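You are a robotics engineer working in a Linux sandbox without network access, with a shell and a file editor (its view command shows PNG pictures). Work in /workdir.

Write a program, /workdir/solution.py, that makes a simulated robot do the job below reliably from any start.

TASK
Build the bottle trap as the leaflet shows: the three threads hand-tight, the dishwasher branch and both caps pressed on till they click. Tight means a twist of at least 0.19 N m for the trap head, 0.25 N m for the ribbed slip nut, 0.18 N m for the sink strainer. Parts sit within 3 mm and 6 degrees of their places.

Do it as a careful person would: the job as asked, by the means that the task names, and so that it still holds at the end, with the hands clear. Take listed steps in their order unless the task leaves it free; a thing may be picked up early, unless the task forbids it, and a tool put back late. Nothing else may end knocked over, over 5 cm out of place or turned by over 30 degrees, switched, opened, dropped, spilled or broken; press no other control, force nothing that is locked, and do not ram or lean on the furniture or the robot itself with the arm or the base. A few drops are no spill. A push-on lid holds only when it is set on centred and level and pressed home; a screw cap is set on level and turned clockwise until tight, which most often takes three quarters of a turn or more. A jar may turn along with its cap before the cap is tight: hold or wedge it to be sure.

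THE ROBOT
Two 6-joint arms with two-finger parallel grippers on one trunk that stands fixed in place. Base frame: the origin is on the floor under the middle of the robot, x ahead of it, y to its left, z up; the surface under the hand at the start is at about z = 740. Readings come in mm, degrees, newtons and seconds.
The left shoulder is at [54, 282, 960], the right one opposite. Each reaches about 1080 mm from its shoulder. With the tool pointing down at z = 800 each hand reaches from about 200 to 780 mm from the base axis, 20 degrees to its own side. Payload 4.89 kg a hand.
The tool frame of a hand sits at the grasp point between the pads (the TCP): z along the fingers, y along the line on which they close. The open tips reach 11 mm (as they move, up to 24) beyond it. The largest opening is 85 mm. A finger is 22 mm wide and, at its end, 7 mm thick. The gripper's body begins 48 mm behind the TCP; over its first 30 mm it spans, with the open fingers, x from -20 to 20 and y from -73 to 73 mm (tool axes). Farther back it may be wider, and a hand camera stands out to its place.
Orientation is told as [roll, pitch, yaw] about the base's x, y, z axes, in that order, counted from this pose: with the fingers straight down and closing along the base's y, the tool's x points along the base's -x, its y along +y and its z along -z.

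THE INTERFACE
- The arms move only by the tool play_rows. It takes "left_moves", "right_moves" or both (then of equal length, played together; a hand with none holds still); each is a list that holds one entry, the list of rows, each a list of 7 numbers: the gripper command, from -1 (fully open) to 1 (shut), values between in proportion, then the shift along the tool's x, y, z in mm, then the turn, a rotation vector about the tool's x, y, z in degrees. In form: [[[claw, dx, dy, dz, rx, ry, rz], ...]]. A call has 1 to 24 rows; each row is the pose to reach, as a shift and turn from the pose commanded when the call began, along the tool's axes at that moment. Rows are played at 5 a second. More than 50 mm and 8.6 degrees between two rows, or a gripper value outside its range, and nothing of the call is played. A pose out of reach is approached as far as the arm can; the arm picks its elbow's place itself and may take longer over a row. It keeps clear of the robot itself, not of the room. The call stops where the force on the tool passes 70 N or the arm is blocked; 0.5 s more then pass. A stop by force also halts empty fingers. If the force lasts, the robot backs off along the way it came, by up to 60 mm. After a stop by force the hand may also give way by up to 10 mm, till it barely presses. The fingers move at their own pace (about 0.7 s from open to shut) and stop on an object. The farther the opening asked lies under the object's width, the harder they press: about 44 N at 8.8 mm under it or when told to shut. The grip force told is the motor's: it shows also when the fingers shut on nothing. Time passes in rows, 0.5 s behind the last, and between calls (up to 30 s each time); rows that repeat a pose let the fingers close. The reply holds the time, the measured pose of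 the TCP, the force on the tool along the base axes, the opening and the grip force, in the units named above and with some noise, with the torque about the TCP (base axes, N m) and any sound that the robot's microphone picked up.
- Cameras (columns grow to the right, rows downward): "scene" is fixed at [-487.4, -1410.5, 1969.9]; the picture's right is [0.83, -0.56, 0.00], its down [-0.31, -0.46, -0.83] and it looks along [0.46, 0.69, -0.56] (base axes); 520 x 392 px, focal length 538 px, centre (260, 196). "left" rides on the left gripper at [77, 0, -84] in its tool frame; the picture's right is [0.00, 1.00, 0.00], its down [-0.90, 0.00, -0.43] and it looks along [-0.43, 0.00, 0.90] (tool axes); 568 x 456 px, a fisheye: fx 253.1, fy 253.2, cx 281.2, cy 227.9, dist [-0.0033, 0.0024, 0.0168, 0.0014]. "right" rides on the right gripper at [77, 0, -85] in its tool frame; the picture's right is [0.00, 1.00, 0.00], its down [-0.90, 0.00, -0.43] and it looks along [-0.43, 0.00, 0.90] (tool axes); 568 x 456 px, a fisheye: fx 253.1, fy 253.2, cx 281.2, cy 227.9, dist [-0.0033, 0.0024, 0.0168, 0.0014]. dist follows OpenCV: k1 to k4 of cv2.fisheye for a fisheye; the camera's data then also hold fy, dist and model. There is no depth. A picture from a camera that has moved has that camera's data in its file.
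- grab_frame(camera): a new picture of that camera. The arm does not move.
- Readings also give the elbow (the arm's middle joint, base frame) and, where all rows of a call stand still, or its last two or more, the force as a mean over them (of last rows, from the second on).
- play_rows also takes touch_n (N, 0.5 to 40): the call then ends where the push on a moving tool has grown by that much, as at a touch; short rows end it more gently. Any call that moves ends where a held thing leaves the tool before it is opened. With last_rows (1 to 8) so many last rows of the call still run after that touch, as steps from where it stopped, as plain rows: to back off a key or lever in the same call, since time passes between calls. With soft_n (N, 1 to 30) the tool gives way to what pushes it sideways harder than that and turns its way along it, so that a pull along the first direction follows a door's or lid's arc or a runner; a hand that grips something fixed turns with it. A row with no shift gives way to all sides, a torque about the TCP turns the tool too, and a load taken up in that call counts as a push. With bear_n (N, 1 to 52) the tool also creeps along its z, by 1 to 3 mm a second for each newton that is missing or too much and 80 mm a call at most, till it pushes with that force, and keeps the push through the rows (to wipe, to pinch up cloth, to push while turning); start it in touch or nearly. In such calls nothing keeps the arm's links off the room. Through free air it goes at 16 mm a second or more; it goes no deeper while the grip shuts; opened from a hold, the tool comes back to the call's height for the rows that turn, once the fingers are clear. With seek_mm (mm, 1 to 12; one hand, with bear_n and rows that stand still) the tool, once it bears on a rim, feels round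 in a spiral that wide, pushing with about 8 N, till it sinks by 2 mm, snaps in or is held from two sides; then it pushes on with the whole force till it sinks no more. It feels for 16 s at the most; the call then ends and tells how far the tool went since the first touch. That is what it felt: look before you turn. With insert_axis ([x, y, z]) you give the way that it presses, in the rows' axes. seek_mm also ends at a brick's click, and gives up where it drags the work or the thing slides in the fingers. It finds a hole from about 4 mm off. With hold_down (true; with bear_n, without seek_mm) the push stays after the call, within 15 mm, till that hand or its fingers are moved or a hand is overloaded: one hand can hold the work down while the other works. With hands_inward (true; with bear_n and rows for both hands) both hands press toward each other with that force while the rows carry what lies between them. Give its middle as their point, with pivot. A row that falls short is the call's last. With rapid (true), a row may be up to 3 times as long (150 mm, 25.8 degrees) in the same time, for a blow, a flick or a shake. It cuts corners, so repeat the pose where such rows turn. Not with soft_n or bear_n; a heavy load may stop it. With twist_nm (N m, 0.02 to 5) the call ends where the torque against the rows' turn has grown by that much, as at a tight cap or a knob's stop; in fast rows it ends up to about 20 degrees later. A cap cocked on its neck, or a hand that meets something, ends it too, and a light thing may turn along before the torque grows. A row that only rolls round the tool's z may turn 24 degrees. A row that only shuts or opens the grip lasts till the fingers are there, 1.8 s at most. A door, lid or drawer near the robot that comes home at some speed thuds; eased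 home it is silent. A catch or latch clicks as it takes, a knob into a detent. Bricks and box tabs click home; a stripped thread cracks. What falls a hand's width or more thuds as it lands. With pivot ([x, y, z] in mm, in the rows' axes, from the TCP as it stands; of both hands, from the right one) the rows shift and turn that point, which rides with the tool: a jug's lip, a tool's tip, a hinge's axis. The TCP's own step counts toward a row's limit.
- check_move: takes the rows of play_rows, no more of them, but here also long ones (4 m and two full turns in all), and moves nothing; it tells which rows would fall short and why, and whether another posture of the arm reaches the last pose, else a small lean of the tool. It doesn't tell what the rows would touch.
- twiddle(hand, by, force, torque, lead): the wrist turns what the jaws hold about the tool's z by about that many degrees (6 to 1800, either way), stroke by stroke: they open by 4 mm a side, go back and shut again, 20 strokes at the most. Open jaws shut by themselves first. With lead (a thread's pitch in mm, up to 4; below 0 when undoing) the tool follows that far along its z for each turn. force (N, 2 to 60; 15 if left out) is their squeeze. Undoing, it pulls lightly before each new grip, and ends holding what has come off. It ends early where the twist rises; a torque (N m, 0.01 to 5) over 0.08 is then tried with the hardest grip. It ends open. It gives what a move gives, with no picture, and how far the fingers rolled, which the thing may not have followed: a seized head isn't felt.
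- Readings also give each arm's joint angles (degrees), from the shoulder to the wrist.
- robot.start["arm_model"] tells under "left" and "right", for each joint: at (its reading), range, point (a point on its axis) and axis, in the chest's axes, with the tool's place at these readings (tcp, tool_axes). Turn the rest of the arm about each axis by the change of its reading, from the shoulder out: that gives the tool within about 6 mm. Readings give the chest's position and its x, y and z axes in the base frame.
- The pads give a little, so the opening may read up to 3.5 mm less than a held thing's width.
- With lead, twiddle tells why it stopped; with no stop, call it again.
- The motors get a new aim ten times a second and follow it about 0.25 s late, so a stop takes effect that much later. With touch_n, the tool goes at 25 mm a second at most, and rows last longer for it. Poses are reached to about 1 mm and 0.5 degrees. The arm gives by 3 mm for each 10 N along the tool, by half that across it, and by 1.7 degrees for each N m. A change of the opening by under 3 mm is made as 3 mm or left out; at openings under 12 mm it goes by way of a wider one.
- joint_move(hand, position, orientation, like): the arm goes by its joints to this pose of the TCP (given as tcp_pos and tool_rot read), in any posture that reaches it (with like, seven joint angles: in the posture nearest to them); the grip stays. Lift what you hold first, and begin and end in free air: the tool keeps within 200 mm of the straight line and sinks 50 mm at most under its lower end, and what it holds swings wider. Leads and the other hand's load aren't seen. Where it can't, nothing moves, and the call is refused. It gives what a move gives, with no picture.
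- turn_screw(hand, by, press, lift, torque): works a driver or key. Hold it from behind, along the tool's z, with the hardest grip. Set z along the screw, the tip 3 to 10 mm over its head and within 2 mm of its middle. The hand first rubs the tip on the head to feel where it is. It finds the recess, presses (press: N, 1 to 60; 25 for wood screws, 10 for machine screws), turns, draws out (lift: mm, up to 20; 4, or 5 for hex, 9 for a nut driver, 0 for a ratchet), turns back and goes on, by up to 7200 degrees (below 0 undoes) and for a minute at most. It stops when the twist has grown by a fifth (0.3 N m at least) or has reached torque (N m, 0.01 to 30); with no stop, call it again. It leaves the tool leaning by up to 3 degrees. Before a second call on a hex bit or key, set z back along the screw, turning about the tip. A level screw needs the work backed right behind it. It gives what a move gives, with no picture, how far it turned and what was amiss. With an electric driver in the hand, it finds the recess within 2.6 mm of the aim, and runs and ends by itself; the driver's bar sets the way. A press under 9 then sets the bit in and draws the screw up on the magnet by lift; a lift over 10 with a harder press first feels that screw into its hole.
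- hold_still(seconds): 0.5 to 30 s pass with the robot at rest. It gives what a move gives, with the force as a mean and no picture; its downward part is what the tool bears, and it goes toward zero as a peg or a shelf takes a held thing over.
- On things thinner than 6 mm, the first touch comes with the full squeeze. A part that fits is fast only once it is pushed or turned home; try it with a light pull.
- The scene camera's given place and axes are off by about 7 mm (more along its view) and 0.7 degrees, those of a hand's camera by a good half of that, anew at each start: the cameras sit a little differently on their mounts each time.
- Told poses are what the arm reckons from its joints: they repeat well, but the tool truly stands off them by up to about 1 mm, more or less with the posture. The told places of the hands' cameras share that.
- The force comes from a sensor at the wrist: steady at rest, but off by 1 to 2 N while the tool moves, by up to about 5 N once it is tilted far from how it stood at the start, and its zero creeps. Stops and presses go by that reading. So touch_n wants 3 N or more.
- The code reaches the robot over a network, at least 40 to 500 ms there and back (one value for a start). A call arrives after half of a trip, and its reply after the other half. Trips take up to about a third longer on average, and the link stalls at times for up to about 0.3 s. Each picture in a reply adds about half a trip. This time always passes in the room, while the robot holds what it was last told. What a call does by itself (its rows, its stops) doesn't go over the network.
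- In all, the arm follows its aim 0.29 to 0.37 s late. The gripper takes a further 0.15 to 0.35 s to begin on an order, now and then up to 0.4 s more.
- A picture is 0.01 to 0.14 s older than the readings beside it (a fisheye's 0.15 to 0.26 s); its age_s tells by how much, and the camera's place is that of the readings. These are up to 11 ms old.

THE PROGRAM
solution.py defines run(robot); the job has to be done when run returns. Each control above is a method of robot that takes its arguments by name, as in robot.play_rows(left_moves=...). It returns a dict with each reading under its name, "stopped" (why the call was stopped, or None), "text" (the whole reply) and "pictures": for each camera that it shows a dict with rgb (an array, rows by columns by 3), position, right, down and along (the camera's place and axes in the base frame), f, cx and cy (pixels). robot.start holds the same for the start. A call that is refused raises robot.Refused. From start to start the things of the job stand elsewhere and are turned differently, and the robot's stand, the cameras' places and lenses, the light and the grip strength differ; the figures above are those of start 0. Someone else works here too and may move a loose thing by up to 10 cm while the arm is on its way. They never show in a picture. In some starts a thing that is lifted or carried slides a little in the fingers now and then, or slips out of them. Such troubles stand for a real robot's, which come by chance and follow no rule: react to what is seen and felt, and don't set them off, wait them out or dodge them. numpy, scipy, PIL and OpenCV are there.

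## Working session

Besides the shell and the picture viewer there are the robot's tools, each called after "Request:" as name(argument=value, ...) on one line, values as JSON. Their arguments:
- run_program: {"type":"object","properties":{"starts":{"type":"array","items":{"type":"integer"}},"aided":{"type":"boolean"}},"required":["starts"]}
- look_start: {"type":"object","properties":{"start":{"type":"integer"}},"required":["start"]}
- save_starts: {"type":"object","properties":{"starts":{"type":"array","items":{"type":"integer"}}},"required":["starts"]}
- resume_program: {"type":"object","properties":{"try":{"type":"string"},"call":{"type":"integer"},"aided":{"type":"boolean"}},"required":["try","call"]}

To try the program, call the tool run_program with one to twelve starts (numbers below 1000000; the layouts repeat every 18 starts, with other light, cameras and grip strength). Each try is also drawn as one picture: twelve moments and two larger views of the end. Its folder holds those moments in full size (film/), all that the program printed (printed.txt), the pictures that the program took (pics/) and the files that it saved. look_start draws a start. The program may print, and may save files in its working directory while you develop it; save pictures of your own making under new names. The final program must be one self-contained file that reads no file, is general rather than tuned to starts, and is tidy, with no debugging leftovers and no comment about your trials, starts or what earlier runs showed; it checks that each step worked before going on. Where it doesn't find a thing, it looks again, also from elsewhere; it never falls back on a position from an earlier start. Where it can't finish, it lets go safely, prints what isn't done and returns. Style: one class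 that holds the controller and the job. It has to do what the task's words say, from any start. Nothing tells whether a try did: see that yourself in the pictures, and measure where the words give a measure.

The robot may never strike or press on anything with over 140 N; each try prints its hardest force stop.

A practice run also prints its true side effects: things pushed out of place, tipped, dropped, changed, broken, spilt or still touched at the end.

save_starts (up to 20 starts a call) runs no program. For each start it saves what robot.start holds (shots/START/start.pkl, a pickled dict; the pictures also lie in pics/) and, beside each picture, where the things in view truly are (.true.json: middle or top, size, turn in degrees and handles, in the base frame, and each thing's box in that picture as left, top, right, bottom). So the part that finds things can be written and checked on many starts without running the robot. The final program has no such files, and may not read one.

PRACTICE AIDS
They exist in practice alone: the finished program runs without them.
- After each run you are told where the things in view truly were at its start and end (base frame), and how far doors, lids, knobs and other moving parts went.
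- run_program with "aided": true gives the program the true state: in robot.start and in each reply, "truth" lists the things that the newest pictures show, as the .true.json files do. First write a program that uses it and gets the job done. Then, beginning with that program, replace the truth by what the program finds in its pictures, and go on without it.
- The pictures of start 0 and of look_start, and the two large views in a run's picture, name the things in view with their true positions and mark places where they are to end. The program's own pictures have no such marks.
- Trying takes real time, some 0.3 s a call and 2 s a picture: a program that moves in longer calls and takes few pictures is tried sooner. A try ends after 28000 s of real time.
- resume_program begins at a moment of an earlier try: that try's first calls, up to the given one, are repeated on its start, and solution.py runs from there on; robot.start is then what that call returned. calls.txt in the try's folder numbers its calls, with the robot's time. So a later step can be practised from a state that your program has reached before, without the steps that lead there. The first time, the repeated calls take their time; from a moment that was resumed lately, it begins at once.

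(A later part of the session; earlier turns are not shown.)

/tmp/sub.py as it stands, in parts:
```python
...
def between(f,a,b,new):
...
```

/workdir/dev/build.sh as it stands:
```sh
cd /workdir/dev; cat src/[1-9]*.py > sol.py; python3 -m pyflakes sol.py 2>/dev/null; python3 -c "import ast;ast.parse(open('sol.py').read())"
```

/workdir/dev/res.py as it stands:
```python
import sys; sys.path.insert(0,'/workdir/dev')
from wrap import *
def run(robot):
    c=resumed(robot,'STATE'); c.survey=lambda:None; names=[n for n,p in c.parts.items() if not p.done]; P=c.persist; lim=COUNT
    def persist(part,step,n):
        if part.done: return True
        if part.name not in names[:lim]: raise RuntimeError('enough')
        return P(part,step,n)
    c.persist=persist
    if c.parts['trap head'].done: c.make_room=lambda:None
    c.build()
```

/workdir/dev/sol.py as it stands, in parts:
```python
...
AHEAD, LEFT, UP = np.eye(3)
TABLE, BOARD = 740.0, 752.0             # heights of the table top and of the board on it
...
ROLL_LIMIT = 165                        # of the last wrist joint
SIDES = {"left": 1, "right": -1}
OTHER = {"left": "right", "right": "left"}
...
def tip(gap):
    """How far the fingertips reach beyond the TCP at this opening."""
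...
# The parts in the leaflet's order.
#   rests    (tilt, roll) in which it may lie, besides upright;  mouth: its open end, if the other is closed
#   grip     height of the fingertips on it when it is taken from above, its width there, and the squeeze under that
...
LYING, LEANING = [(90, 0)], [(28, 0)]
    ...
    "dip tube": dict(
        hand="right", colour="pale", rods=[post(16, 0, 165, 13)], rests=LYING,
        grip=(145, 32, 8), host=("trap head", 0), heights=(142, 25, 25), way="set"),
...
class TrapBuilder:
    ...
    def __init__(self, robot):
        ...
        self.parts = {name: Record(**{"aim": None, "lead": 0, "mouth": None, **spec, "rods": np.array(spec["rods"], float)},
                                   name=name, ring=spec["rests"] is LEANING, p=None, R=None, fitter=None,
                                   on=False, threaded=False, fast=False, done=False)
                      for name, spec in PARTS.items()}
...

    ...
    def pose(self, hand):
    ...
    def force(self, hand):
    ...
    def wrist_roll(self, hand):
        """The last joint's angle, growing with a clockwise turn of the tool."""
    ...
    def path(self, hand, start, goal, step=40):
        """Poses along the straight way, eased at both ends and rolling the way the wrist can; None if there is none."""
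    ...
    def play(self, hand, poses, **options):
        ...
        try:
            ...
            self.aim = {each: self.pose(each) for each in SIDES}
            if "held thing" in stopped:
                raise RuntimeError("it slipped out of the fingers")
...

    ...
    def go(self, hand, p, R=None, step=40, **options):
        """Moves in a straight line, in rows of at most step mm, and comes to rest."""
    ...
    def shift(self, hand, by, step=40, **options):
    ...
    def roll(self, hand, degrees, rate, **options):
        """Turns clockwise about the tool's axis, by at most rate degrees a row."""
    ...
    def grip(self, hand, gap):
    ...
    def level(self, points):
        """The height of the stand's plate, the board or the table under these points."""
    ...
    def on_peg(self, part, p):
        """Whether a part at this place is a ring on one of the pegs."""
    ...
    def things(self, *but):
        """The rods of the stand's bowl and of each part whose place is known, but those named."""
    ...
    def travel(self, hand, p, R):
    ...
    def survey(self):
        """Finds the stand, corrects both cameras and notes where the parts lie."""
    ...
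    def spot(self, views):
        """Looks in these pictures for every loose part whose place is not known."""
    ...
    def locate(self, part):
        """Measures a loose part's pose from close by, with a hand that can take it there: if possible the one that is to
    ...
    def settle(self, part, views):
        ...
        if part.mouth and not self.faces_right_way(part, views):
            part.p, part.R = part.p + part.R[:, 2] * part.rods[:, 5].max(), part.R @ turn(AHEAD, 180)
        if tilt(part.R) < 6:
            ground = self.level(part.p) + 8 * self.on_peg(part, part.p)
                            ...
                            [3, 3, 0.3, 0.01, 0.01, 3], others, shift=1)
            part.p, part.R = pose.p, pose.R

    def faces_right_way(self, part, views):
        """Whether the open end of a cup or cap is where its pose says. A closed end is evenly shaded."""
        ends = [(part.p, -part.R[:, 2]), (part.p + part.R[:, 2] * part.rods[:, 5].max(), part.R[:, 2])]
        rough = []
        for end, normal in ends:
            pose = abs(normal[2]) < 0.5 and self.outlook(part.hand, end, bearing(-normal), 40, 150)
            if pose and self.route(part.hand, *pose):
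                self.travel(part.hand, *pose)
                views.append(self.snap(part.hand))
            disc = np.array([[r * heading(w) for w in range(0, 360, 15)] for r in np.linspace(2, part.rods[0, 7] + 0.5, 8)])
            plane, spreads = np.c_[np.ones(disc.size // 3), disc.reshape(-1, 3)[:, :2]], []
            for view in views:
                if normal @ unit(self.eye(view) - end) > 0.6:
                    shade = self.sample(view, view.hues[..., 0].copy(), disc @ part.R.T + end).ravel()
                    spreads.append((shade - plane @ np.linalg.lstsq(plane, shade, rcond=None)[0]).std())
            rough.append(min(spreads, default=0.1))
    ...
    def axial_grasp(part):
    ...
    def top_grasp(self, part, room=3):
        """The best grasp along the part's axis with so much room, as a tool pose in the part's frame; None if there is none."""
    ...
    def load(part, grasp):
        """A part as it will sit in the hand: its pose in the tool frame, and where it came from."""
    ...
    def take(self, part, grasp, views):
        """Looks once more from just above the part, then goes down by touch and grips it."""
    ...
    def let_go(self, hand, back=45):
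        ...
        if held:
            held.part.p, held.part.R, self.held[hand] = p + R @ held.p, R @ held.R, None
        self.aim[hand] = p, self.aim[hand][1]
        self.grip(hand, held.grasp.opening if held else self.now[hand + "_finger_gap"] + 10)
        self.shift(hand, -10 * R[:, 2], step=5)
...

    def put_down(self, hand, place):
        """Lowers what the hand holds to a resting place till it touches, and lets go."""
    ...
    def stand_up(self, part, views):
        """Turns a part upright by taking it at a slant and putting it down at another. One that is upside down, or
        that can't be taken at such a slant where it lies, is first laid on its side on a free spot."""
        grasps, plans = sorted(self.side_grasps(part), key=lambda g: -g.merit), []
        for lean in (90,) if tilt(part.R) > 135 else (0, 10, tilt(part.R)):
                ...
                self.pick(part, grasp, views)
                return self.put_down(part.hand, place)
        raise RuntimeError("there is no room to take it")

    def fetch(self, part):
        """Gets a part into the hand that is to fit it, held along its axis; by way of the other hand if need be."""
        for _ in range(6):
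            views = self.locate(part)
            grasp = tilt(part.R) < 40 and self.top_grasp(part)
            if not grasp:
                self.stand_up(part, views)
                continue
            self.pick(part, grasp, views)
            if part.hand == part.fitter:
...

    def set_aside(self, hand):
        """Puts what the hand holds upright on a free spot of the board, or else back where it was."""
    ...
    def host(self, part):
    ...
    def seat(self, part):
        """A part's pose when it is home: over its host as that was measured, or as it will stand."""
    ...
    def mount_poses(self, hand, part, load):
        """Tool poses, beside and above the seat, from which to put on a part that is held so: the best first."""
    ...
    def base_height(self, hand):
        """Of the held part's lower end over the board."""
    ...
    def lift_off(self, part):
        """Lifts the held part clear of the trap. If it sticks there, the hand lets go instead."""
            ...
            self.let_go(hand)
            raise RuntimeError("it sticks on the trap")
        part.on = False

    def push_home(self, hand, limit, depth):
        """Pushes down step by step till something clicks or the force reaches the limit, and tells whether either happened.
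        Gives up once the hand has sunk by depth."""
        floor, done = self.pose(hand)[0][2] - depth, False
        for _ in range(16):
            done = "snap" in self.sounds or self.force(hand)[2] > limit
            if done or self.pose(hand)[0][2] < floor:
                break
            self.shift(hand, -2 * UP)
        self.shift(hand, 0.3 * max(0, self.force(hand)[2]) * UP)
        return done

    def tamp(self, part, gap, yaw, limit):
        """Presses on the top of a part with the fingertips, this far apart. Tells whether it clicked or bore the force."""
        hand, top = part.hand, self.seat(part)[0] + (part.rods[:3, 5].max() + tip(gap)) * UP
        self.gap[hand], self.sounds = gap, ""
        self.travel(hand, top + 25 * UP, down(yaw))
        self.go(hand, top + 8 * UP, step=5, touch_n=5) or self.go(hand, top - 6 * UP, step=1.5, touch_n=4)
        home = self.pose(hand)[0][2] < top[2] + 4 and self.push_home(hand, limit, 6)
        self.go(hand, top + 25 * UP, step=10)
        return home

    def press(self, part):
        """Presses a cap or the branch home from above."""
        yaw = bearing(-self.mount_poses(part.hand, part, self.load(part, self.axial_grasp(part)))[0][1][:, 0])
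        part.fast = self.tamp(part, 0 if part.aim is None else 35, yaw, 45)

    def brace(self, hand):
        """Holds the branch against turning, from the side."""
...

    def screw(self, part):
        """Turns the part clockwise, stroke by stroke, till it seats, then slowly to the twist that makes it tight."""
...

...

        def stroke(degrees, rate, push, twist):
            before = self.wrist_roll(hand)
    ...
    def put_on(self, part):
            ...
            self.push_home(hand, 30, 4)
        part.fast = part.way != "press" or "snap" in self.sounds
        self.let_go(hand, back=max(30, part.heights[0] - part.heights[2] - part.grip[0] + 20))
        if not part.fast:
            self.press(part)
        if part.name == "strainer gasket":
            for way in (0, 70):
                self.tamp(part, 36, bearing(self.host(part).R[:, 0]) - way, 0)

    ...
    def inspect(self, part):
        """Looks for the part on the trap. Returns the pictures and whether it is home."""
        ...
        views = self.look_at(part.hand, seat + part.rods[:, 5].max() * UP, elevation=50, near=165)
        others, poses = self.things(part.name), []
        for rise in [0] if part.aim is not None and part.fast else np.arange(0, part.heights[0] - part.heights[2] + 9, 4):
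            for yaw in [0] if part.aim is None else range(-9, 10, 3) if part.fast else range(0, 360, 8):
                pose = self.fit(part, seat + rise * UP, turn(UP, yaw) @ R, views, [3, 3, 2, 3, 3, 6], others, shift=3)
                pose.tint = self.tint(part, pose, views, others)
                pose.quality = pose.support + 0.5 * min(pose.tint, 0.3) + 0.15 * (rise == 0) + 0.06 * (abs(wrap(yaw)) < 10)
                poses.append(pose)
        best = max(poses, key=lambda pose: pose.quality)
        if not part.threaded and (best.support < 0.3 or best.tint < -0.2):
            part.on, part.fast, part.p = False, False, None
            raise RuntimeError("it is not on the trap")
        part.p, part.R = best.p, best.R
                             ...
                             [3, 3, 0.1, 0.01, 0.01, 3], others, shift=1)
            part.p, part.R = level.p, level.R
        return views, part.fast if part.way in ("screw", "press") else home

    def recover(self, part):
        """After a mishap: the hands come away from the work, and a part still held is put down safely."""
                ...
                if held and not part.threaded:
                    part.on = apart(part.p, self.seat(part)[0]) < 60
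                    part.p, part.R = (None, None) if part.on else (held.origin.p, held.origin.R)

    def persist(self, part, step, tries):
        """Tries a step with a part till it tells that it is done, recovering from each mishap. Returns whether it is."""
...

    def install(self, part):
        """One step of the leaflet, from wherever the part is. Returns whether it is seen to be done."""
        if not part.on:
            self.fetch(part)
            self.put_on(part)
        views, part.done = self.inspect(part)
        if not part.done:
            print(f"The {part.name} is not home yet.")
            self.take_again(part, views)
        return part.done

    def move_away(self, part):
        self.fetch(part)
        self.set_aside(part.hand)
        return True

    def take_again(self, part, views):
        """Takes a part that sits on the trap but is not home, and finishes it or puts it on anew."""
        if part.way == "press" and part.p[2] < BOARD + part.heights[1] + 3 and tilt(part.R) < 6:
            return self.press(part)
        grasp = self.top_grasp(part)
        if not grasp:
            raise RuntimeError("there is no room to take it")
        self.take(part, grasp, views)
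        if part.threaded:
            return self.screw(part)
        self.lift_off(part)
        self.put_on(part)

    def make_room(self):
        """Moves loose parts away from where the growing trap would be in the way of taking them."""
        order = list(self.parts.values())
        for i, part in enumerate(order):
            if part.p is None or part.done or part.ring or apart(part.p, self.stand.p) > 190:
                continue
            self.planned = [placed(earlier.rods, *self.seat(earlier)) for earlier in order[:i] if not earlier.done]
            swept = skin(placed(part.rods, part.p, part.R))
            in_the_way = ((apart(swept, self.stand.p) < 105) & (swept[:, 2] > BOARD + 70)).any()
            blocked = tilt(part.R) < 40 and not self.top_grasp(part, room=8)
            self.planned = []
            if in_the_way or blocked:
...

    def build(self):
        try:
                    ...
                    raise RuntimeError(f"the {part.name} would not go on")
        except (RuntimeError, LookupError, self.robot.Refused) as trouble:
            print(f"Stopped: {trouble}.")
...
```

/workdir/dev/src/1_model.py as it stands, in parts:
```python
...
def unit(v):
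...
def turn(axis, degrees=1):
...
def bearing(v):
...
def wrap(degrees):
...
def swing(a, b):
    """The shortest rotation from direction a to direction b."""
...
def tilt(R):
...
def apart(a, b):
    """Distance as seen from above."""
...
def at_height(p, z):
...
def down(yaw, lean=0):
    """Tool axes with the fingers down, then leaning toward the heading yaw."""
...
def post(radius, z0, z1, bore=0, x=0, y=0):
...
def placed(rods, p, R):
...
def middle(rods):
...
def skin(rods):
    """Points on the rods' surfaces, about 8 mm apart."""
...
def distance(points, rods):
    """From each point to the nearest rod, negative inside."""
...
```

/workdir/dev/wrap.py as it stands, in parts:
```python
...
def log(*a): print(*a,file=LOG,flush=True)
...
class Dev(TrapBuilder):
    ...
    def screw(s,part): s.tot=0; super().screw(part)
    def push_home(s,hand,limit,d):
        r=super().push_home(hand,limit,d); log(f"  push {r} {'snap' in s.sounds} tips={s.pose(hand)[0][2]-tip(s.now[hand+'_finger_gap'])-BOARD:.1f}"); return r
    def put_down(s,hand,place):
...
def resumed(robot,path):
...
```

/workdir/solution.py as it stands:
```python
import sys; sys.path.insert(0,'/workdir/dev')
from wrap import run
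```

View /tmp/a.png

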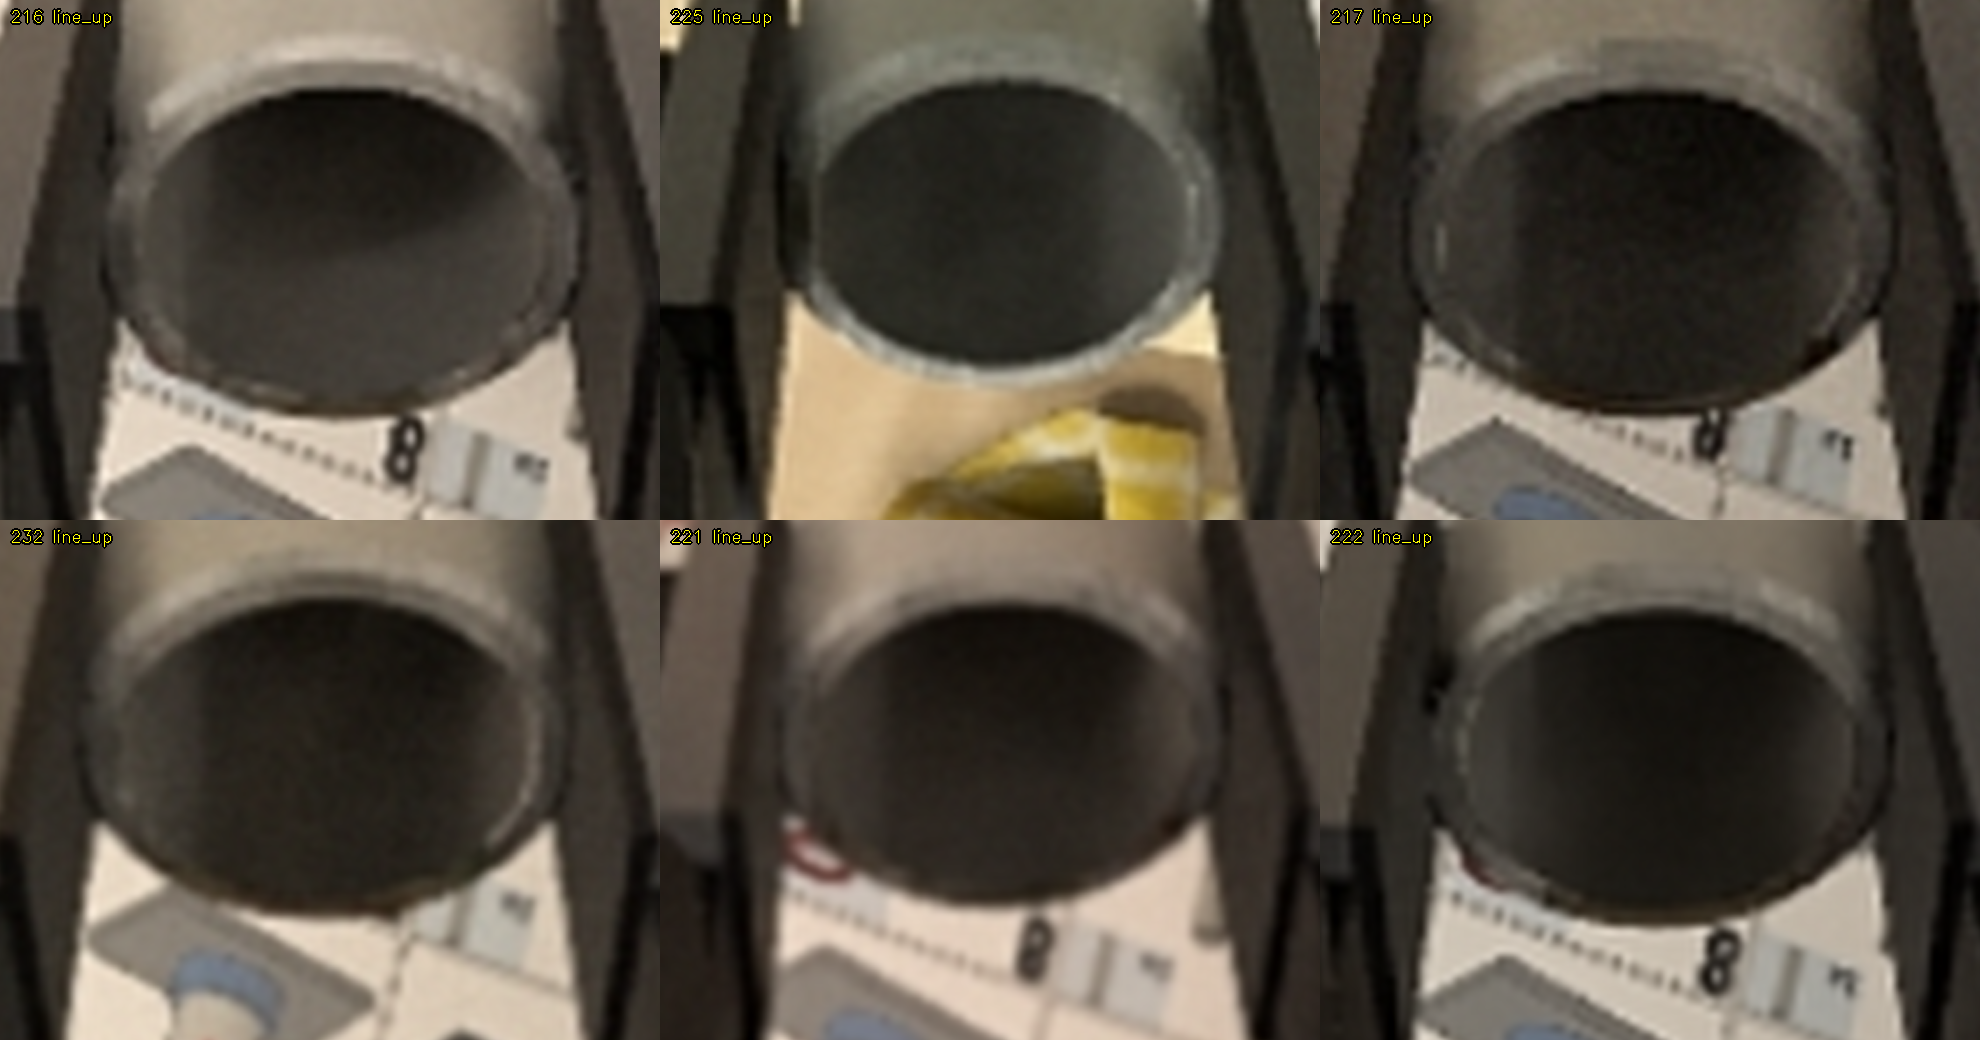

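```bash
cd /workdir && cat > /tmp/e.py <<'E'
import sys; sys.path.insert(0,'/tmp'); from sub import *
# tube's ends
sub('2_parts','rods=[post(16, 0, 165, 13)], rests=LYING,','rods=[post(16, 0, 165, 13)], rests=LYING, mouth="both",')
sub('2_parts','mouth: its open end, if the other is closed','mouth: its open end, if its outline is alike at both')
sub('3_motion','p=None, R=None, fitter=None,','p=None, R=None, last=None, fitter=None,')
sub('6_find','''            part.p, part.R = part.p + part.R[:, 2] * part.rods[:, 5].max(), part.R @ turn(AHEAD, 180)
''','''            self.reverse(part)
''')
sub('6_find','''            part.p, part.R = pose.p, pose.R

    def faces_right_way(self, part, views):
        """Whether the open end of a cup or cap is where its pose says. A closed end is evenly shaded."""
''','''            part.p, part.R = pose.p, pose.R
        part.last = Record(p=part.p, R=part.R)

    @staticmethod
    def reverse(part):
        """Swaps the ends in what is known of a part's pose."""
        part.p, part.R = part.p + part.R[:, 2] * part.rods[:, 5].max(), part.R @ turn(AHEAD, 180)
        part.last = Record(p=part.p, R=part.R)

    def faces_right_way(self, part, views):
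        """Whether the ends of a part are as its pose says. The closed end of a cup or cap is evenly shaded.
        The tube's ends look alike: its top is taken to point as it did or, once it has fallen, away from where it stood."""
        if part.mouth == "both":
            last = part.last or self.stand
            away = unit(at_height(part.p + part.R @ middle(part.rods) - last.p, 0))
            return part.R[:, 2] @ (last.R[:, 2] + 0.3 * last.R[2, 2] * away) > 0
''')
sub('7_grasp','''            held.part.p, held.part.R, self.held[hand] = p + R @ held.p, R @ held.R, None
''','''            held.part.p, held.part.R, self.held[hand] = p + R @ held.p, R @ held.R, None
            held.part.last = Record(p=held.part.p, R=held.part.R)
''')
# only a click counts
between('8_mount','    def push_home(','    def brace(','''    def push_home(self, hand, limit, depth):
        """Pushes down step by step till something clicks, the force reaches the limit or the hand has sunk by depth."""
        floor = self.pose(hand)[0][2] - depth
        for _ in range(16):
            if "snap" in self.sounds or self.force(hand)[2] > limit or self.pose(hand)[0][2] < floor:
                break
            self.shift(hand, -2 * UP)
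        self.shift(hand, 0.3 * max(0, self.force(hand)[2]) * UP)

    def tamp(self, part, gap, yaw, limit=0):
        """Presses on the top of a part with the fingertips, this far apart: lightly, or up to a limit."""
        hand, top = part.hand, self.seat(part)[0] + (part.rods[:3, 5].max() + tip(gap)) * UP
        self.gap[hand] = gap
        self.travel(hand, top + 25 * UP, down(yaw))
        self.go(hand, top + 8 * UP, step=5, touch_n=5) or self.go(hand, top - 6 * UP, step=1.5, touch_n=4)
        if limit and self.pose(hand)[0][2] < top[2] + 4:
            self.push_home(hand, limit, 6)
        self.go(hand, top + 25 * UP, step=10)

    def press(self, part):
        """Presses a cap or the branch home from above."""
        yaw = bearing(-self.mount_poses(part.hand, part, self.load(part, self.axial_grasp(part)))[0][1][:, 0])
        self.tamp(part, 0 if part.aim is None else 38, yaw, 45)
        part.pressed += 1

''')
sub('3_motion','on=False, threaded=False, fast=False, done=False)','on=False, threaded=False, fast=False, pressed=0, done=False)')
sub('8_mount','''        part.fast = part.way != "press" or "snap" in self.sounds
''','')
sub('8_mount','''        if not part.fast:
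            self.press(part)
''','''        if part.way == "press" and "snap" not in self.sounds:
            self.press(part)
''')
sub('8_mount','bearing(self.host(part).R[:, 0]) - way, 0)','bearing(self.host(part).R[:, 0]) - way)')
sub('9_job','''        others, poses = self.things(part.name), []
''','''        others, poses = self.things(part.name), []
        part.fast |= part.way == "press" and "snap" in self.sounds
''')
sub('9_job','''        return views, part.fast if part.way in ("screw", "press") else home''','''        return views, part.fast if part.way in ("screw", "press") else home''')
E
python /tmp/e.py; sed -i 's/r=super().push_home(hand,limit,d); log(f"  push {r} /r=super().push_home(hand,limit,d); log(f"  push /' dev/wrap.py; grep -n "fast\|sounds" dev/src/*.py
```

```text
dev/src/3_motion.py:12:        self.sounds = ""
dev/src/3_motion.py:16:                                   on=False, threaded=False, fast=False, pressed=0, done=False)
dev/src/3_motion.py:90:        self.sounds += self.now["text"].partition("heard")[2]
dev/src/8_mount.py:77:            self.sounds = ""
dev/src/8_mount.py:98:            if "snap" in self.sounds or self.force(hand)[2] > limit or self.pose(hand)[0][2] < floor:
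dev/src/8_mount.py:155:        while not part.fast and turned < 1500:
dev/src/8_mount.py:162:                more, part.fast = stroke(36, 1, 13, part.twist)
dev/src/8_mount.py:178:        if part.way == "press" and "snap" not in self.sounds:
dev/src/9_job.py:20:        part.fast |= part.way == "press" and "snap" in self.sounds
dev/src/9_job.py:21:        for rise in [0] if part.aim is not None and part.fast else np.arange(0, part.heights[0] - part.heights[2] + 9, 4):
dev/src/9_job.py:22:            for yaw in [0] if part.aim is None else range(-9, 10, 3) if part.fast else range(0, 360, 8):
dev/src/9_job.py:29:            part.on, part.fast, part.p = False, False, None
dev/src/9_job.py:37:        return views, part.fast if part.way in ("screw", "press") else home
```

```bash
cd /workdir && for n in "vent cap" "spigot cap"; do for d in runs/0[23]*; do [ -f $d/log.txt ] && awk -v n="$n" '/^== /{p=($0~n)} p' $d/log.txt | grep "push" | grep "True True\|True False\|False False\|False True" | tr '\n' ';' | sed 's/tips=//g; s/  push//g'; echo; done | grep . | cut -c1-80 | sort | uniq -c; done
```

```text
      2  True True 141.6;
      3  True True 141.9;
      2  True True 142.0;
      1  True True 142.1;
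      1  True True 142.2;
      1  True True 142.3;
      1  True True 142.5;
      1  True True 214.2;
      1  True True 218.3;
      2  True True 218.5;
      1  True True 218.6;
      3  True True 218.7;
      1  True True 218.8;
      1  True True 219.3;
```

```bash
cd /workdir && cat > /tmp/e.py <<'E'
import sys; sys.path.insert(0,'/tmp'); from sub import *
sub('8_mount','''            self.sounds = ""
''','')
between('8_mount','    def screw(self, part):','        def stroke(','''    def regrip(self, part, p, roll):
        """Takes a new hold of a threaded part, with the tool at p and the wrist turned to this roll."""
        hand, width, R = part.hand, part.grip[1], self.aim[part.hand][1]
        self.grip(hand, width + 12)
        self.go(hand, p, swing(R[:, 2], -UP) @ R)
        self.roll(hand, roll - self.wrist_roll(hand), 24)
        self.go(hand, p)
        self.grip(hand, width - 10)

    def unscrew(self, part):
        start = self.pose(part.hand)[0]
        for stroke in range(4):
            self.regrip(part, start + 1.7 * stroke * UP, ROLL_LIMIT)
            self.roll(part.hand, -2 * ROLL_LIMIT, 8, bear_n=3)
        self.regrip(part, start + 6 * UP, 0)
        self.held[part.hand].R = self.held[part.hand].grasp.R.T
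        part.threaded = False

    def screw(self, part):
        """Turns the part clockwise, stroke by stroke, till it seats, then slowly to the twist that makes it tight."""
        hand, helper = part.hand, part.name == "sink strainer" and OTHER[part.hand]
        start, turned = self.pose(hand)[0], 0
        travel = self.base_height(hand) - part.heights[2]

        def regrip(roll):
            self.regrip(part, start - min(turned / 180, travel) * UP, roll)

''')
sub('8_mount','''        self.held[part.hand].R = self.held[part.hand].grasp.R.T
''','')
sub('9_job','''        if not part.threaded and (best.support < 0.3 or best.tint < -0.2):
            part.on, part.fast, part.p = False, False, None
''','''        if not (part.threaded or part.fast) and (best.support < 0.3 or best.tint < -0.2):
            part.on, part.p = False, None
''')
sub('9_job','''            part.p, part.R = level.p, level.R
''','''            part.p, part.R = level.p, level.R
        elif part.fast:
            part.p, part.R = seat, R
''')
between('9_job','    def install(','    def make_room(','''    def install(self, part):
        """One step of the leaflet, from wherever the part is. Returns whether that is settled: it is seen to be done,
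        or it is the branch and goes home without a click."""
        if not part.on:
            self.sounds = ""
            self.fetch(part)
            self.put_on(part)
        views, part.done = self.inspect(part)
        if part.done or part.aim is not None and part.pressed > 1:
            return True
        print(f"The {part.name} is not home yet.")
        if part.way == "press" and not part.pressed and part.p[2] < BOARD + part.heights[1] + 3 and tilt(part.R) < 6:
            self.press(part)
            return False
        self.take_again(part, views)
        if part.threaded:
            self.screw(part)
        else:
            self.lift_off(part)
            self.put_on(part)
        return False

    def take_again(self, part, views):
        """Takes hold of a part that sits on the trap."""
        grasp = self.top_grasp(part)
        if not grasp:
            raise RuntimeError("there is no room to take it")
        self.take(part, grasp, views)

    def take_off(self, part):
        part.done, part.pressed = False, 0
        if part.on:
            self.take_again(part, self.inspect(part)[0])
            if part.threaded:
                self.unscrew(part)
            part.fast = False
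            self.lift_off(part)
            self.set_aside(part.hand)
        return True

    def turn_tube_over(self):
        """The branch clicks on to only one end of the tube: goes back to that step, to do it with the other end up."""
        print("The branch does not click: the tube is taken out to be turned over.")
        for name in ("dishwasher branch", "ribbed slip nut", "slip washer", "dip tube"):
            if not self.persist(self.parts[name], self.take_off, 5):
                raise RuntimeError(f"the {name} would not come off")
        if self.parts["dip tube"].p is not None:
            self.reverse(self.parts["dip tube"])

    def move_away(self, part):
        self.fetch(part, make_room=False)
        self.set_aside(part.hand)
        return True

''')
between('9_job','    def build(self):','        except (RuntimeError, LookupError','''    def assemble(self):
        """Goes through the steps of the leaflet that are not done yet. Returns the part that would not go on, if any."""
        for part in self.parts.values():
            if not part.done:
                if part.name == "trap head":
                    self.make_room()
                self.persist(part, self.install, 10)
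                if not part.done:
                    return part
        return None

    def build(self):
        try:
            self.survey()
            for part in self.parts.values():
                able = self.mount_poses(part.hand, part, self.load(part, self.axial_grasp(part)))
                part.fitter = part.hand if able else OTHER[part.hand]
            stuck = self.assemble()
            if stuck is self.parts["dishwasher branch"] and stuck.pressed > 1:
                self.turn_tube_over()
                self.assemble()
''')
# clearing a neighbour
sub('7_grasp','''        that can't be taken at such a slant where it lies, is first laid on its side on a free spot."""''','''        that can't be taken at such a slant where it lies, is first laid on its side on a free spot.
        Returns whether there was room for that."""''')
sub('7_grasp','''                return self.put_down(part.hand, place)
        raise RuntimeError("there is no room to take it")

    def fetch(self, part):''','''                self.put_down(part.hand, place)
                return True
        return False

    def clear_round(self, part):
        """Moves the nearest loose part away from one that can't be taken. Returns whether there is one near."""
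        points = skin(placed(part.rods, part.p, part.R))
        gaps = {other.name: distance(points, placed(other.rods, other.p, other.R)).min() for other in self.parts.values()
                if other is not part and other.p is not None and not other.on and not self.on_peg(other, other.p)}
        return any(gaps[name] < 70 and self.persist(self.parts[name], self.move_away, 2) for name in sorted(gaps, key=gaps.get))

    def fetch(self, part, make_room=True):''')
sub('7_grasp','''        for _ in range(6):
            views = self.locate(part)''','''        for _ in range(8):
            views = self.locate(part)''')
sub('7_grasp','''                self.stand_up(part, views)
                continue
''','''                if self.stand_up(part, views) or make_room and self.clear_round(part):
                    continue
                raise RuntimeError("there is no room to take it")
''')
E
python /tmp/e.py; sh dev/build.sh; cat dev/res.sh; grep "^==" runs/030_start216/log.txt; grep "^==" runs/030_start224/log.txt
```

```text
sed "s#STATE#$1/state_$2.pkl#; s/COUNT/${3:-13}/" /workdir/dev/res.py > /workdir/solution.py
== catch cup call 52 pic 14 t=87.9
== bowl seal call 82 pic 20 t=176.3
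== trap head call 134 pic 26 t=261.7
== vent float call 226 pic 35 t=488.2
== vent cap call 257 pic 41 t=550.1
== dip tube call 290 pic 47 t=612.2
== slip washer call 344 pic 56 t=736.9
== ribbed slip nut call 375 pic 62 t=801.4
== dishwasher branch call 447 pic 68 t=968.6
== spigot cap call 584 pic 80 t=1315.4
== strainer gasket call 623 pic 86 t=1389.8
== sink strainer call 686 pic 92 t=1499.2
== catch cup call 52 pic 14 t=89.9
== bowl seal call 82 pic 20 t=180.6
== trap head call 127 pic 26 t=265.6
```

```bash
cd /workdir && python - <<'E'
import sys; sys.path.insert(0,'/tmp'); from sub import *
sub('8_mount','''        self.regrip(part, start + 6 * UP, 0)
        part.threaded = False
''','''        self.regrip(part, start + 6 * UP, 0)
''')
sub('8_mount','''            raise RuntimeError("it sticks on the trap")
        part.on = False
''','''            raise RuntimeError("it sticks on the trap")
        part.on = part.threaded = False
''')
E
cat dev/res.py
cat > dev/res.py <<'E'
import sys; sys.path.insert(0,'/workdir/dev')
from wrap import *
def run(robot):
    c=resumed(robot,'STATE')
    c.survey=lambda:None
    todo=[p for p in c.parts.values() if not p.done][COUNT:]
    orig=c.install
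    def install(part):
        if any(part is q for q in todo): raise LookupError('enough')
        return orig(part)
    c.install=install
    try: c.build()
    except Exception: log(traceback.format_exc()); raise
    log('end',c.robot.n,c.now['time_s'],'cpu',round(time.process_time()))
E
sed -i 's/if k in PARTS\[n\] and k!=.hand. or not hasattr/if k in PARTS[n] and k!="hand" or not hasattr/' dev/wrap.py; sh dev/build.sh; sh dev/res.sh 030_start216 447 1
```

```text
import sys; sys.path.insert(0,'/workdir/dev')
from wrap import *
def run(robot):
    c=resumed(robot,'STATE'); c.survey=lambda:None; names=[n for n,p in c.parts.items() if not p.done]; P=c.persist; lim=COUNT
    def persist(part,step,n):
        if part.done: return True
        if part.name not in names[:lim]: raise RuntimeError('enough')
        return P(part,step,n)
    c.persist=persist
    if c.parts['trap head'].done: c.make_room=lambda:None
    c.build()
```

Request:
resume_program(try="030_start216", call=447, aided=true)

```text
start 216: the program ran to its end; ended at 1898 s after 369 calls; force stops 0; side effects: none; picture: runs/031_start216/film.png
truly, at the start (base frame, mm): catch cup middle [507.0, 309.0, 785.0], turned 24.0 degrees; bowl seal middle [445.0, 400.0, 763.0], turned -90.0 degrees; vent float middle [685.0, 401.0, 764.0], turned 49.0 degrees; dip tube middle [540.0, -320.0, 756.0], turned -180.0 degrees; slip washer middle [435.0, 10.0, 764.0], turned -90.0 degrees; strainer gasket middle [535.0, -150.0, 763.0], turned -90.0 degrees; strainer insert middle [606.0, -58.0, 770.0], turned 10.0 degrees; trap head middle [536.0, 435.0, 775.0], turned 105.0 degrees; vent cap middle [631.0, 344.0, 765.0], turned -127.0 degrees; ribbed slip nut middle [417.0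, -65.0, 763.0], turned -35.0 degrees; dishwasher branch middle [531.0, -16.0, 779.0], turned 75.0 degrees; spigot cap middle [429.0, -216.0, 750.0], turned -71.0 degrees; sink strainer middle [635.0, 10.0, 772.0], turned -90.0 degrees; yellow dish towel middle [770.0, -341.0, 769.0], its own corners [[883.0, -395.0, 746.0], [785.0, -349.0, 741.0], [691.0, -293.0, 741.0], [800.0, -280.0, 741.0]], 16% lying open; leaflet middle [789.0, 150.0, 885.0], turned -90.0 degrees; trap bowl stand middle [585.0, 150.0, 791.0], turned -90.0 degrees
truly, at the end (base frame, mm): catch cup middle [587.0, 151.0, 807.0], turned -114.0 degrees; bowl seal middle [586.0, 151.0, 833.0], turned -72.0 degrees; vent float middle [586.0, 87.0, 887.0], turned -86.0 degrees; dip tube middle [586.0, 151.0, 859.0], turned -127.0 degrees; slip washer middle [586.0, 151.0, 898.0], turned -75.0 degrees; strainer gasket middle [536.0, -149.0, 763.0], turned -90.0 degrees; strainer insert middle [607.0, -57.0, 770.0], turned 10.0 degrees; trap head middle [585.0, 120.0, 857.0], turned -90.0 degrees; vent cap middle [585.0, 87.0, 893.0], turned -113.0 degrees; ribbed slip nut middle [586.0, 151.0, 896.0], turned -172.0 degrees; dishwasher branch middle [595.0, 132.0, 951.0], turned 115.0 degrees; spigot cap middle [429.0, -216.0, 750.0], turned -71.0 degrees; sink strainer middle [636.0, 11.0, 772.0], turned -90.0 degrees; trap bowl stand middle [586.0, 151.0, 791.0], turned -90.0 degrees
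The dishwasher branch: it slipped out of the fingers.
The dishwasher branch is not home yet.
The dishwasher branch: it slipped out of the fingers.
The dishwasher branch is not home yet.
The dishwasher branch: it slipped out of the fingers.
The dishwasher branch is not home yet.
The dishwasher branch: it slipped out of the fingers.
The dishwasher branch is not home yet.
The dishwasher branch: it slipped out of the fingers.
The dishwasher branch is not home yet.
The dishwasher branch: it slipped out of the fingers.
The dishwasher branch is not home yet.
The dishwasher branch is not home yet.
The dishwasher branch: it slipped out of the fingers.
The dishwasher branch is not home yet.
The dishwasher branch: it slipped out of the fingers.
The dishwasher branch is not home yet.
The dishwasher branch: it slipped out of the fingers.
Not done: dishwasher branch, spigot cap, strainer gasket, sink strainer, strainer insert.
```

```bash
cd /workdir && head -24 runs/031_start216/log.txt | cut -c1-150; sed -n '470,503p' runs/031_start216/calls.txt | cut -c1-260 | tail -22
```

```text
== dishwasher branch call 0 pic 0 t=968.9
  located q=0.78+0.70 err=-0.3,-0.6,0.6 t0/0 y-104.7/75.0
  grip room=19 slant=0 w=47.8 g=47.5/29.5 F=0.1,-0.1,-0.7
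  lineup held d=0.1,1.1,0.0 tilt=0.0 true d=1,0,1 t0 seat d=-0.2,0.3 sup=0.73,0.68,0.76,0.82 tint=9.00
  lowered z=173.0 want 173.2 touch F=-0.1,0.4,-0.1 
  push False tips=207.4
  push False tips=215.4
   STOP 50 stopped in row 4 (right hand): the held thing left the tool; the commanded pose is now the measured one
!! The dishwasher branch: it slipped out of the fingers.
  inspect False d=1.0,0.1,0.8 t=3.0 sup=0.72 tint=0.91 err=0.1,-0.2,1.0 t0/3 y96.7/-84.0 [920.0, 980.0]
!! The dishwasher branch is not home yet.
  push False tips=215.1
   STOP 77 stopped in row 5 (right hand): the held thing left the tool; the commanded pose is now the measured one
!! The dishwasher branch: it slipped out of the fingers.
  inspect False d=1.1,0.1,0.6 t=3.3 sup=0.65 tint=0.90 err=-0.0,-0.1,1.0 t0/4 y97.5/-83.0 [920.0, 980.0]
!! The dishwasher branch is not home yet.
   STOP 100 stopped in row 2 (right hand): the held thing left the tool; the commanded pose is now the measured one
!! The dishwasher branch: it slipped out of the fingers.
  inspect False d=1.0,0.3,1.0 t=3.7 sup=0.64 tint=0.85 err=22.8,-14.3,1.1 t0/4 y15.0/-82.0 [920.0, 980.0]
!! The dishwasher branch is not home yet.
  push False tips=215.1
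   STOP 128 stopped in row 5 (right hand): the held thing left the tool; the commanded pose is now the measured one
!! The dishwasher branch: it slipped out of the fingers.
  inspect False d=0.9,0.4,0.9 t=3.2 sup=0.61 tint=0.91 err=-0.0,0.1,1.0 t0/4 y99.3/-82.0 [920.0, 980.0]
482 1043.7 s play_rows
483 1047.3 s play_rows
484 1048.6 s play_rows
485 1049.9 s play_rows
486 1051.2 s play_rows
487 1052.6 s play_rows
488 1054.7 s play_rows
489 1056.0 s play_rows
490 1057.4 s play_rows
491 1058.7 s play_rows
492 1060.0 s play_rows
493 1061.3 s play_rows
494 1062.7 s play_rows
495 1064.0 s play_rows
496 1065.3 s play_rows
497 1066.8 s play_rows
498 1068.6 s play_rows
499 1070.3 s play_rows
500 1072.0 s play_rows
501 1073.6 s play_rows
502 1074.9 s play_rows
503 1075.2 s grab_frame
```

```bash
cd /workdir && python - <<'E'
import sys; sys.path.insert(0,'/tmp'); from sub import *
sub('3_motion','''            if "held thing" in stopped:''','''            if "held thing" in stopped and any(self.held[each] and each in stopped for each in SIDES):''')
sub('8_mount','''            self.push_home(hand, limit, 6)
''','''            self.push_home(hand, limit, 6)
            self.gap[hand] = gap + 6
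''')
sub('8_mount','''        self.tamp(part, 0 if part.aim is None else 38, yaw, 45)
        part.pressed += 1
''','''        self.tamp(part, 0 if part.aim is None else 37, yaw, 45)
''')
sub('8_mount','''            self.push_home(hand, limit, 6)
''','''            self.push_home(hand, limit, 6)
            part.pressed += 1
''')
sub('9_job','0.06 * (abs(wrap(yaw)) < 10)','0.12 * (abs(wrap(yaw)) < 18)')
E
sh dev/build.sh
```

```text
(no output)
```

Request:
resume_program(try="030_start216", call=447, aided=true)

```text
start 216: the program ran to its end; ended at 1411 s after 179 calls; force stops 0; side effects: none; picture: runs/032_start216/film.png
truly, at the start (base frame, mm): catch cup middle [507.0, 309.0, 785.0], turned 24.0 degrees; bowl seal middle [445.0, 400.0, 763.0], turned -90.0 degrees; vent float middle [685.0, 401.0, 764.0], turned 49.0 degrees; dip tube middle [540.0, -320.0, 756.0], turned -180.0 degrees; slip washer middle [435.0, 10.0, 764.0], turned -90.0 degrees; strainer gasket middle [535.0, -150.0, 763.0], turned -90.0 degrees; strainer insert middle [606.0, -58.0, 770.0], turned 10.0 degrees; trap head middle [536.0, 435.0, 775.0], turned 105.0 degrees; vent cap middle [631.0, 344.0, 765.0], turned -127.0 degrees; ribbed slip nut middle [417.0, -65.0, 763.0], turned -35.0 degrees; dishwasher branch middle [531.0, -16.0, 779.0], turned 75.0 degrees; spigot cap middle [429.0, -216.0, 750.0], turned -71.0 degrees; sink strainer middle [635.0, 10.0, 772.0], turned -90.0 degrees; yellow dish towel middle [770.0, -341.0, 769.0], its own corners [[883.0, -395.0, 746.0], [785.0, -349.0, 741.0], [691.0, -293.0, 741.0], [800.0, -280.0, 741.0]], 16% lying open; leaflet middle [789.0, 150.0, 885.0], turned -90.0 degrees; trap bowl stand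 middle [585.0, 150.0, 791.0], turned -90.0 degrees
truly, at the end (base frame, mm): dip tube middle [585.0, 150.0, 859.0], turned -129.0 degrees; strainer gasket middle [535.0, -150.0, 763.0], turned -90.0 degrees; strainer insert middle [606.0, -58.0, 770.0], turned 10.0 degrees; trap head middle [585.0, 119.0, 857.0], turned -90.0 degrees; vent cap middle [585.0, 86.0, 893.0], turned -113.0 degrees; ribbed slip nut middle [585.0, 150.0, 896.0], turned -172.0 degrees; dishwasher branch middle [559.0, 330.0, 777.0], turned -93.0 degrees; spigot cap middle [429.0, -216.0, 750.0], turned -71.0 degrees; sink strainer middle [635.0, 10.0, 772.0], turned -90.0 degrees; trap bowl stand middle [585.0, 150.0, 791.0], turned -90.0 degrees
The dishwasher branch is not home yet.
The branch does not click: the tube is taken out to be turned over.
The dishwasher branch: it slipped out of the fingers.
The ribbed slip nut: there is no room to take it.
The ribbed slip nut: there is no room to take it.
The ribbed slip nut: there is no room to take it.
The ribbed slip nut: there is no room to take it.
The ribbed slip nut: there is no room to take it.
Stopped: the ribbed slip nut would not come off.
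Not done: ribbed slip nut, dishwasher branch, spigot cap, strainer gasket, sink strainer, strainer insert.
```

```bash
cd /workdir && grep -v pinch runs/032_start216/log.txt | cut -c1-140 | head -90
```

```text
== dishwasher branch call 0 pic 0 t=968.9
  located q=0.77+0.66 err=-0.3,-0.6,0.3 t0/0 y-104.7/75.0
  grip room=19 slant=0 w=47.8 g=47.5/29.5 F=0.2,0.4,-0.2
  lineup held d=-0.4,1.0,-0.0 tilt=0.0 true d=-1,0,1 t0 seat d=-0.2,0.3 sup=0.71,0.63,0.73,0.82 tint=9.00
  lowered z=172.8 want 173.2 touch F=0.7,0.3,-0.3 
  push False tips=208.1
  push False tips=215.3
  inspect False d=1.1,0.4,0.8 t=2.6 sup=0.53 tint=0.89 err=-0.2,-0.3,1.0 t0/5 y97.8/-83.0 [919.0, 981.0]
!! The dishwasher branch is not home yet.
  grip room=20 slant=0 w=47.8 g=48.0/32.8 F=-0.1,0.6,0.0
  lineup held d=0.9,0.2,0.0 tilt=0.0 true d=-0,0,1 t4 seat d=0.6,0.6 sup=0.46,0.40,0.49,0.81 tint=0.50
  lowered z=172.7 want 173.2 touch F=0.9,-0.4,-0.3 
  push False tips=207.7
  push False tips=215.2
  inspect False d=0.3,0.0,0.4 t=2.1 sup=0.70 tint=0.91 err=0.1,0.6,1.0 t0/3 y92.9/-87.0 [921.0, 979.0]
!! The branch does not click: the tube is taken out to be turned over.
== dishwasher branch call 108 pic 10 t=1196.0
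  inspect False d=0.2,0.2,0.5 t=1.9 sup=0.69 tint=0.91 err=0.1,0.6,1.0 t0/3 y93.0/-87.0 [921.0, 979.0]
  grip room=20 slant=0 w=47.8 g=48.0/34.3 F=0.3,0.3,-0.5
   STOP 122 stopped in row 14 (right hand): the held thing left the tool; the commanded pose is now the measured one
   HEARD 122 : thud
!! The dishwasher branch: it slipped out of the fingers.
== ribbed slip nut call 125 pic 13 t=1288.1
  inspect True d=-0.1,-1.6,-0.9 t=1.8 sup=0.71 tint=0.78 err=-0.7,-0.5,0.0 t0/0 [885.0, 907.0]
!! The ribbed slip nut: there is no room to take it.
  inspect True d=0.2,0.1,-0.1 t=0.8 sup=0.75 tint=0.66 err=-0.4,0.5,-0.0 t0/0 [885.0, 907.0]
!! The ribbed slip nut: there is no room to take it.
  inspect True d=1.0,1.5,-1.9 t=1.5 sup=0.58 tint=0.75 err=0.6,1.4,-0.0 t0/0 [885.0, 907.0]
!! The ribbed slip nut: there is no room to take it.
  inspect True d=0.2,-0.4,1.2 t=1.2 sup=0.69 tint=0.59 err=-0.9,0.3,-0.0 t0/0 [885.0, 907.0]
!! The ribbed slip nut: there is no room to take it.
  inspect True d=0.5,-0.3,0.7 t=1.1 sup=0.72 tint=0.59 err=-0.1,0.3,0.0 t0/0 [885.0, 907.0]
!! The ribbed slip nut: there is no room to take it.
!! Stopped: the ribbed slip nut would not come off.
!! Not done: ribbed slip nut, dishwasher branch, spigot cap, strainer gasket, sink strainer, strainer insert.
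end 179 1410.8 cpu 149
```

```bash
cd /workdir && python - <<'E'
import sys; sys.path.insert(0,'/tmp'); from sub import *
sub('9_job','''                    part.on = apart(part.p, self.seat(part)[0]) < 60
                    part.p, part.R = (None, None) if part.on else (held.origin.p, held.origin.R)''','''                    part.on = apart(part.p, self.seat(part)[0]) < 60
                    lost = part.on or apart(held.origin.p, self.seat(part)[0]) < 10
                    part.p, part.R = (None, None) if lost else (held.origin.p, held.origin.R)''')
E
sh dev/build.sh
```

```text
(no output)
```

Request:
resume_program(try="030_start216", call=447, aided=true)

```text
start 216: the program ran to its end; ended at 2313 s after 563 calls; force stops 0; side effects: none; picture: runs/033_start216/film.png
truly, at the start (base frame, mm): catch cup middle [507.0, 309.0, 785.0], turned 24.0 degrees; bowl seal middle [445.0, 400.0, 763.0], turned -90.0 degrees; vent float middle [685.0, 401.0, 764.0], turned 49.0 degrees; dip tube middle [540.0, -320.0, 756.0], turned -180.0 degrees; slip washer middle [435.0, 10.0, 764.0], turned -90.0 degrees; strainer gasket middle [535.0, -150.0, 763.0], turned -90.0 degrees; strainer insert middle [606.0, -58.0, 770.0], turned 10.0 degrees; trap head middle [536.0, 435.0, 775.0], turned 105.0 degrees; vent cap middle [631.0, 344.0, 765.0], turned -127.0 degrees; ribbed slip nut middle [417.0, -65.0, 763.0], turned -35.0 degrees; dishwasher branch middle [531.0, -16.0, 779.0], turned 75.0 degrees; spigot cap middle [429.0, -216.0, 750.0], turned -71.0 degrees; sink strainer middle [635.0, 10.0, 772.0], turned -90.0 degrees; yellow dish towel middle [770.0, -341.0, 769.0], its own corners [[883.0, -395.0, 746.0], [785.0, -349.0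, 741.0], [691.0, -293.0, 741.0], [800.0, -280.0, 741.0]], 16% lying open; leaflet middle [789.0, 150.0, 885.0], turned -90.0 degrees; trap bowl stand middle [585.0, 150.0, 791.0], turned -90.0 degrees
truly, at the end (base frame, mm): dip tube middle [586.0, 151.0, 859.0], turned 159.0 degrees; slip washer middle [585.0, 152.0, 898.0], turned 150.0 degrees; strainer gasket middle [535.0, -149.0, 763.0], turned -90.0 degrees; strainer insert middle [606.0, -57.0, 770.0], turned 10.0 degrees; trap head middle [585.0, 120.0, 857.0], turned -90.0 degrees; vent cap middle [585.0, 87.0, 893.0], turned -113.0 degrees; ribbed slip nut middle [585.0, 151.0, 896.0], turned 9.0 degrees; dishwasher branch middle [585.0, 173.0, 950.0], turned -88.0 degrees; spigot cap middle [429.0, -216.0, 750.0], turned -71.0 degrees; sink strainer middle [635.0, 11.0, 772.0], turned -90.0 degrees; trap bowl stand middle [585.0, 151.0, 791.0], turned -90.0 degrees
The dishwasher branch is not home yet.
The branch does not click: the tube is taken out to be turned over.
The dip tube: it slipped out of the fingers.
The dishwasher branch is not home yet.
The dishwasher branch: it slipped out of the fingers.
The dishwasher branch is not home yet.
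The dishwasher branch: the arm was stopped: stopped in row 2 (right hand): the held thing left the tool; the commanded pose is now the measured one.
The dishwasher branch is not home yet.
Not done: dishwasher branch, spigot cap, strainer gasket, sink strainer, strainer insert.
```

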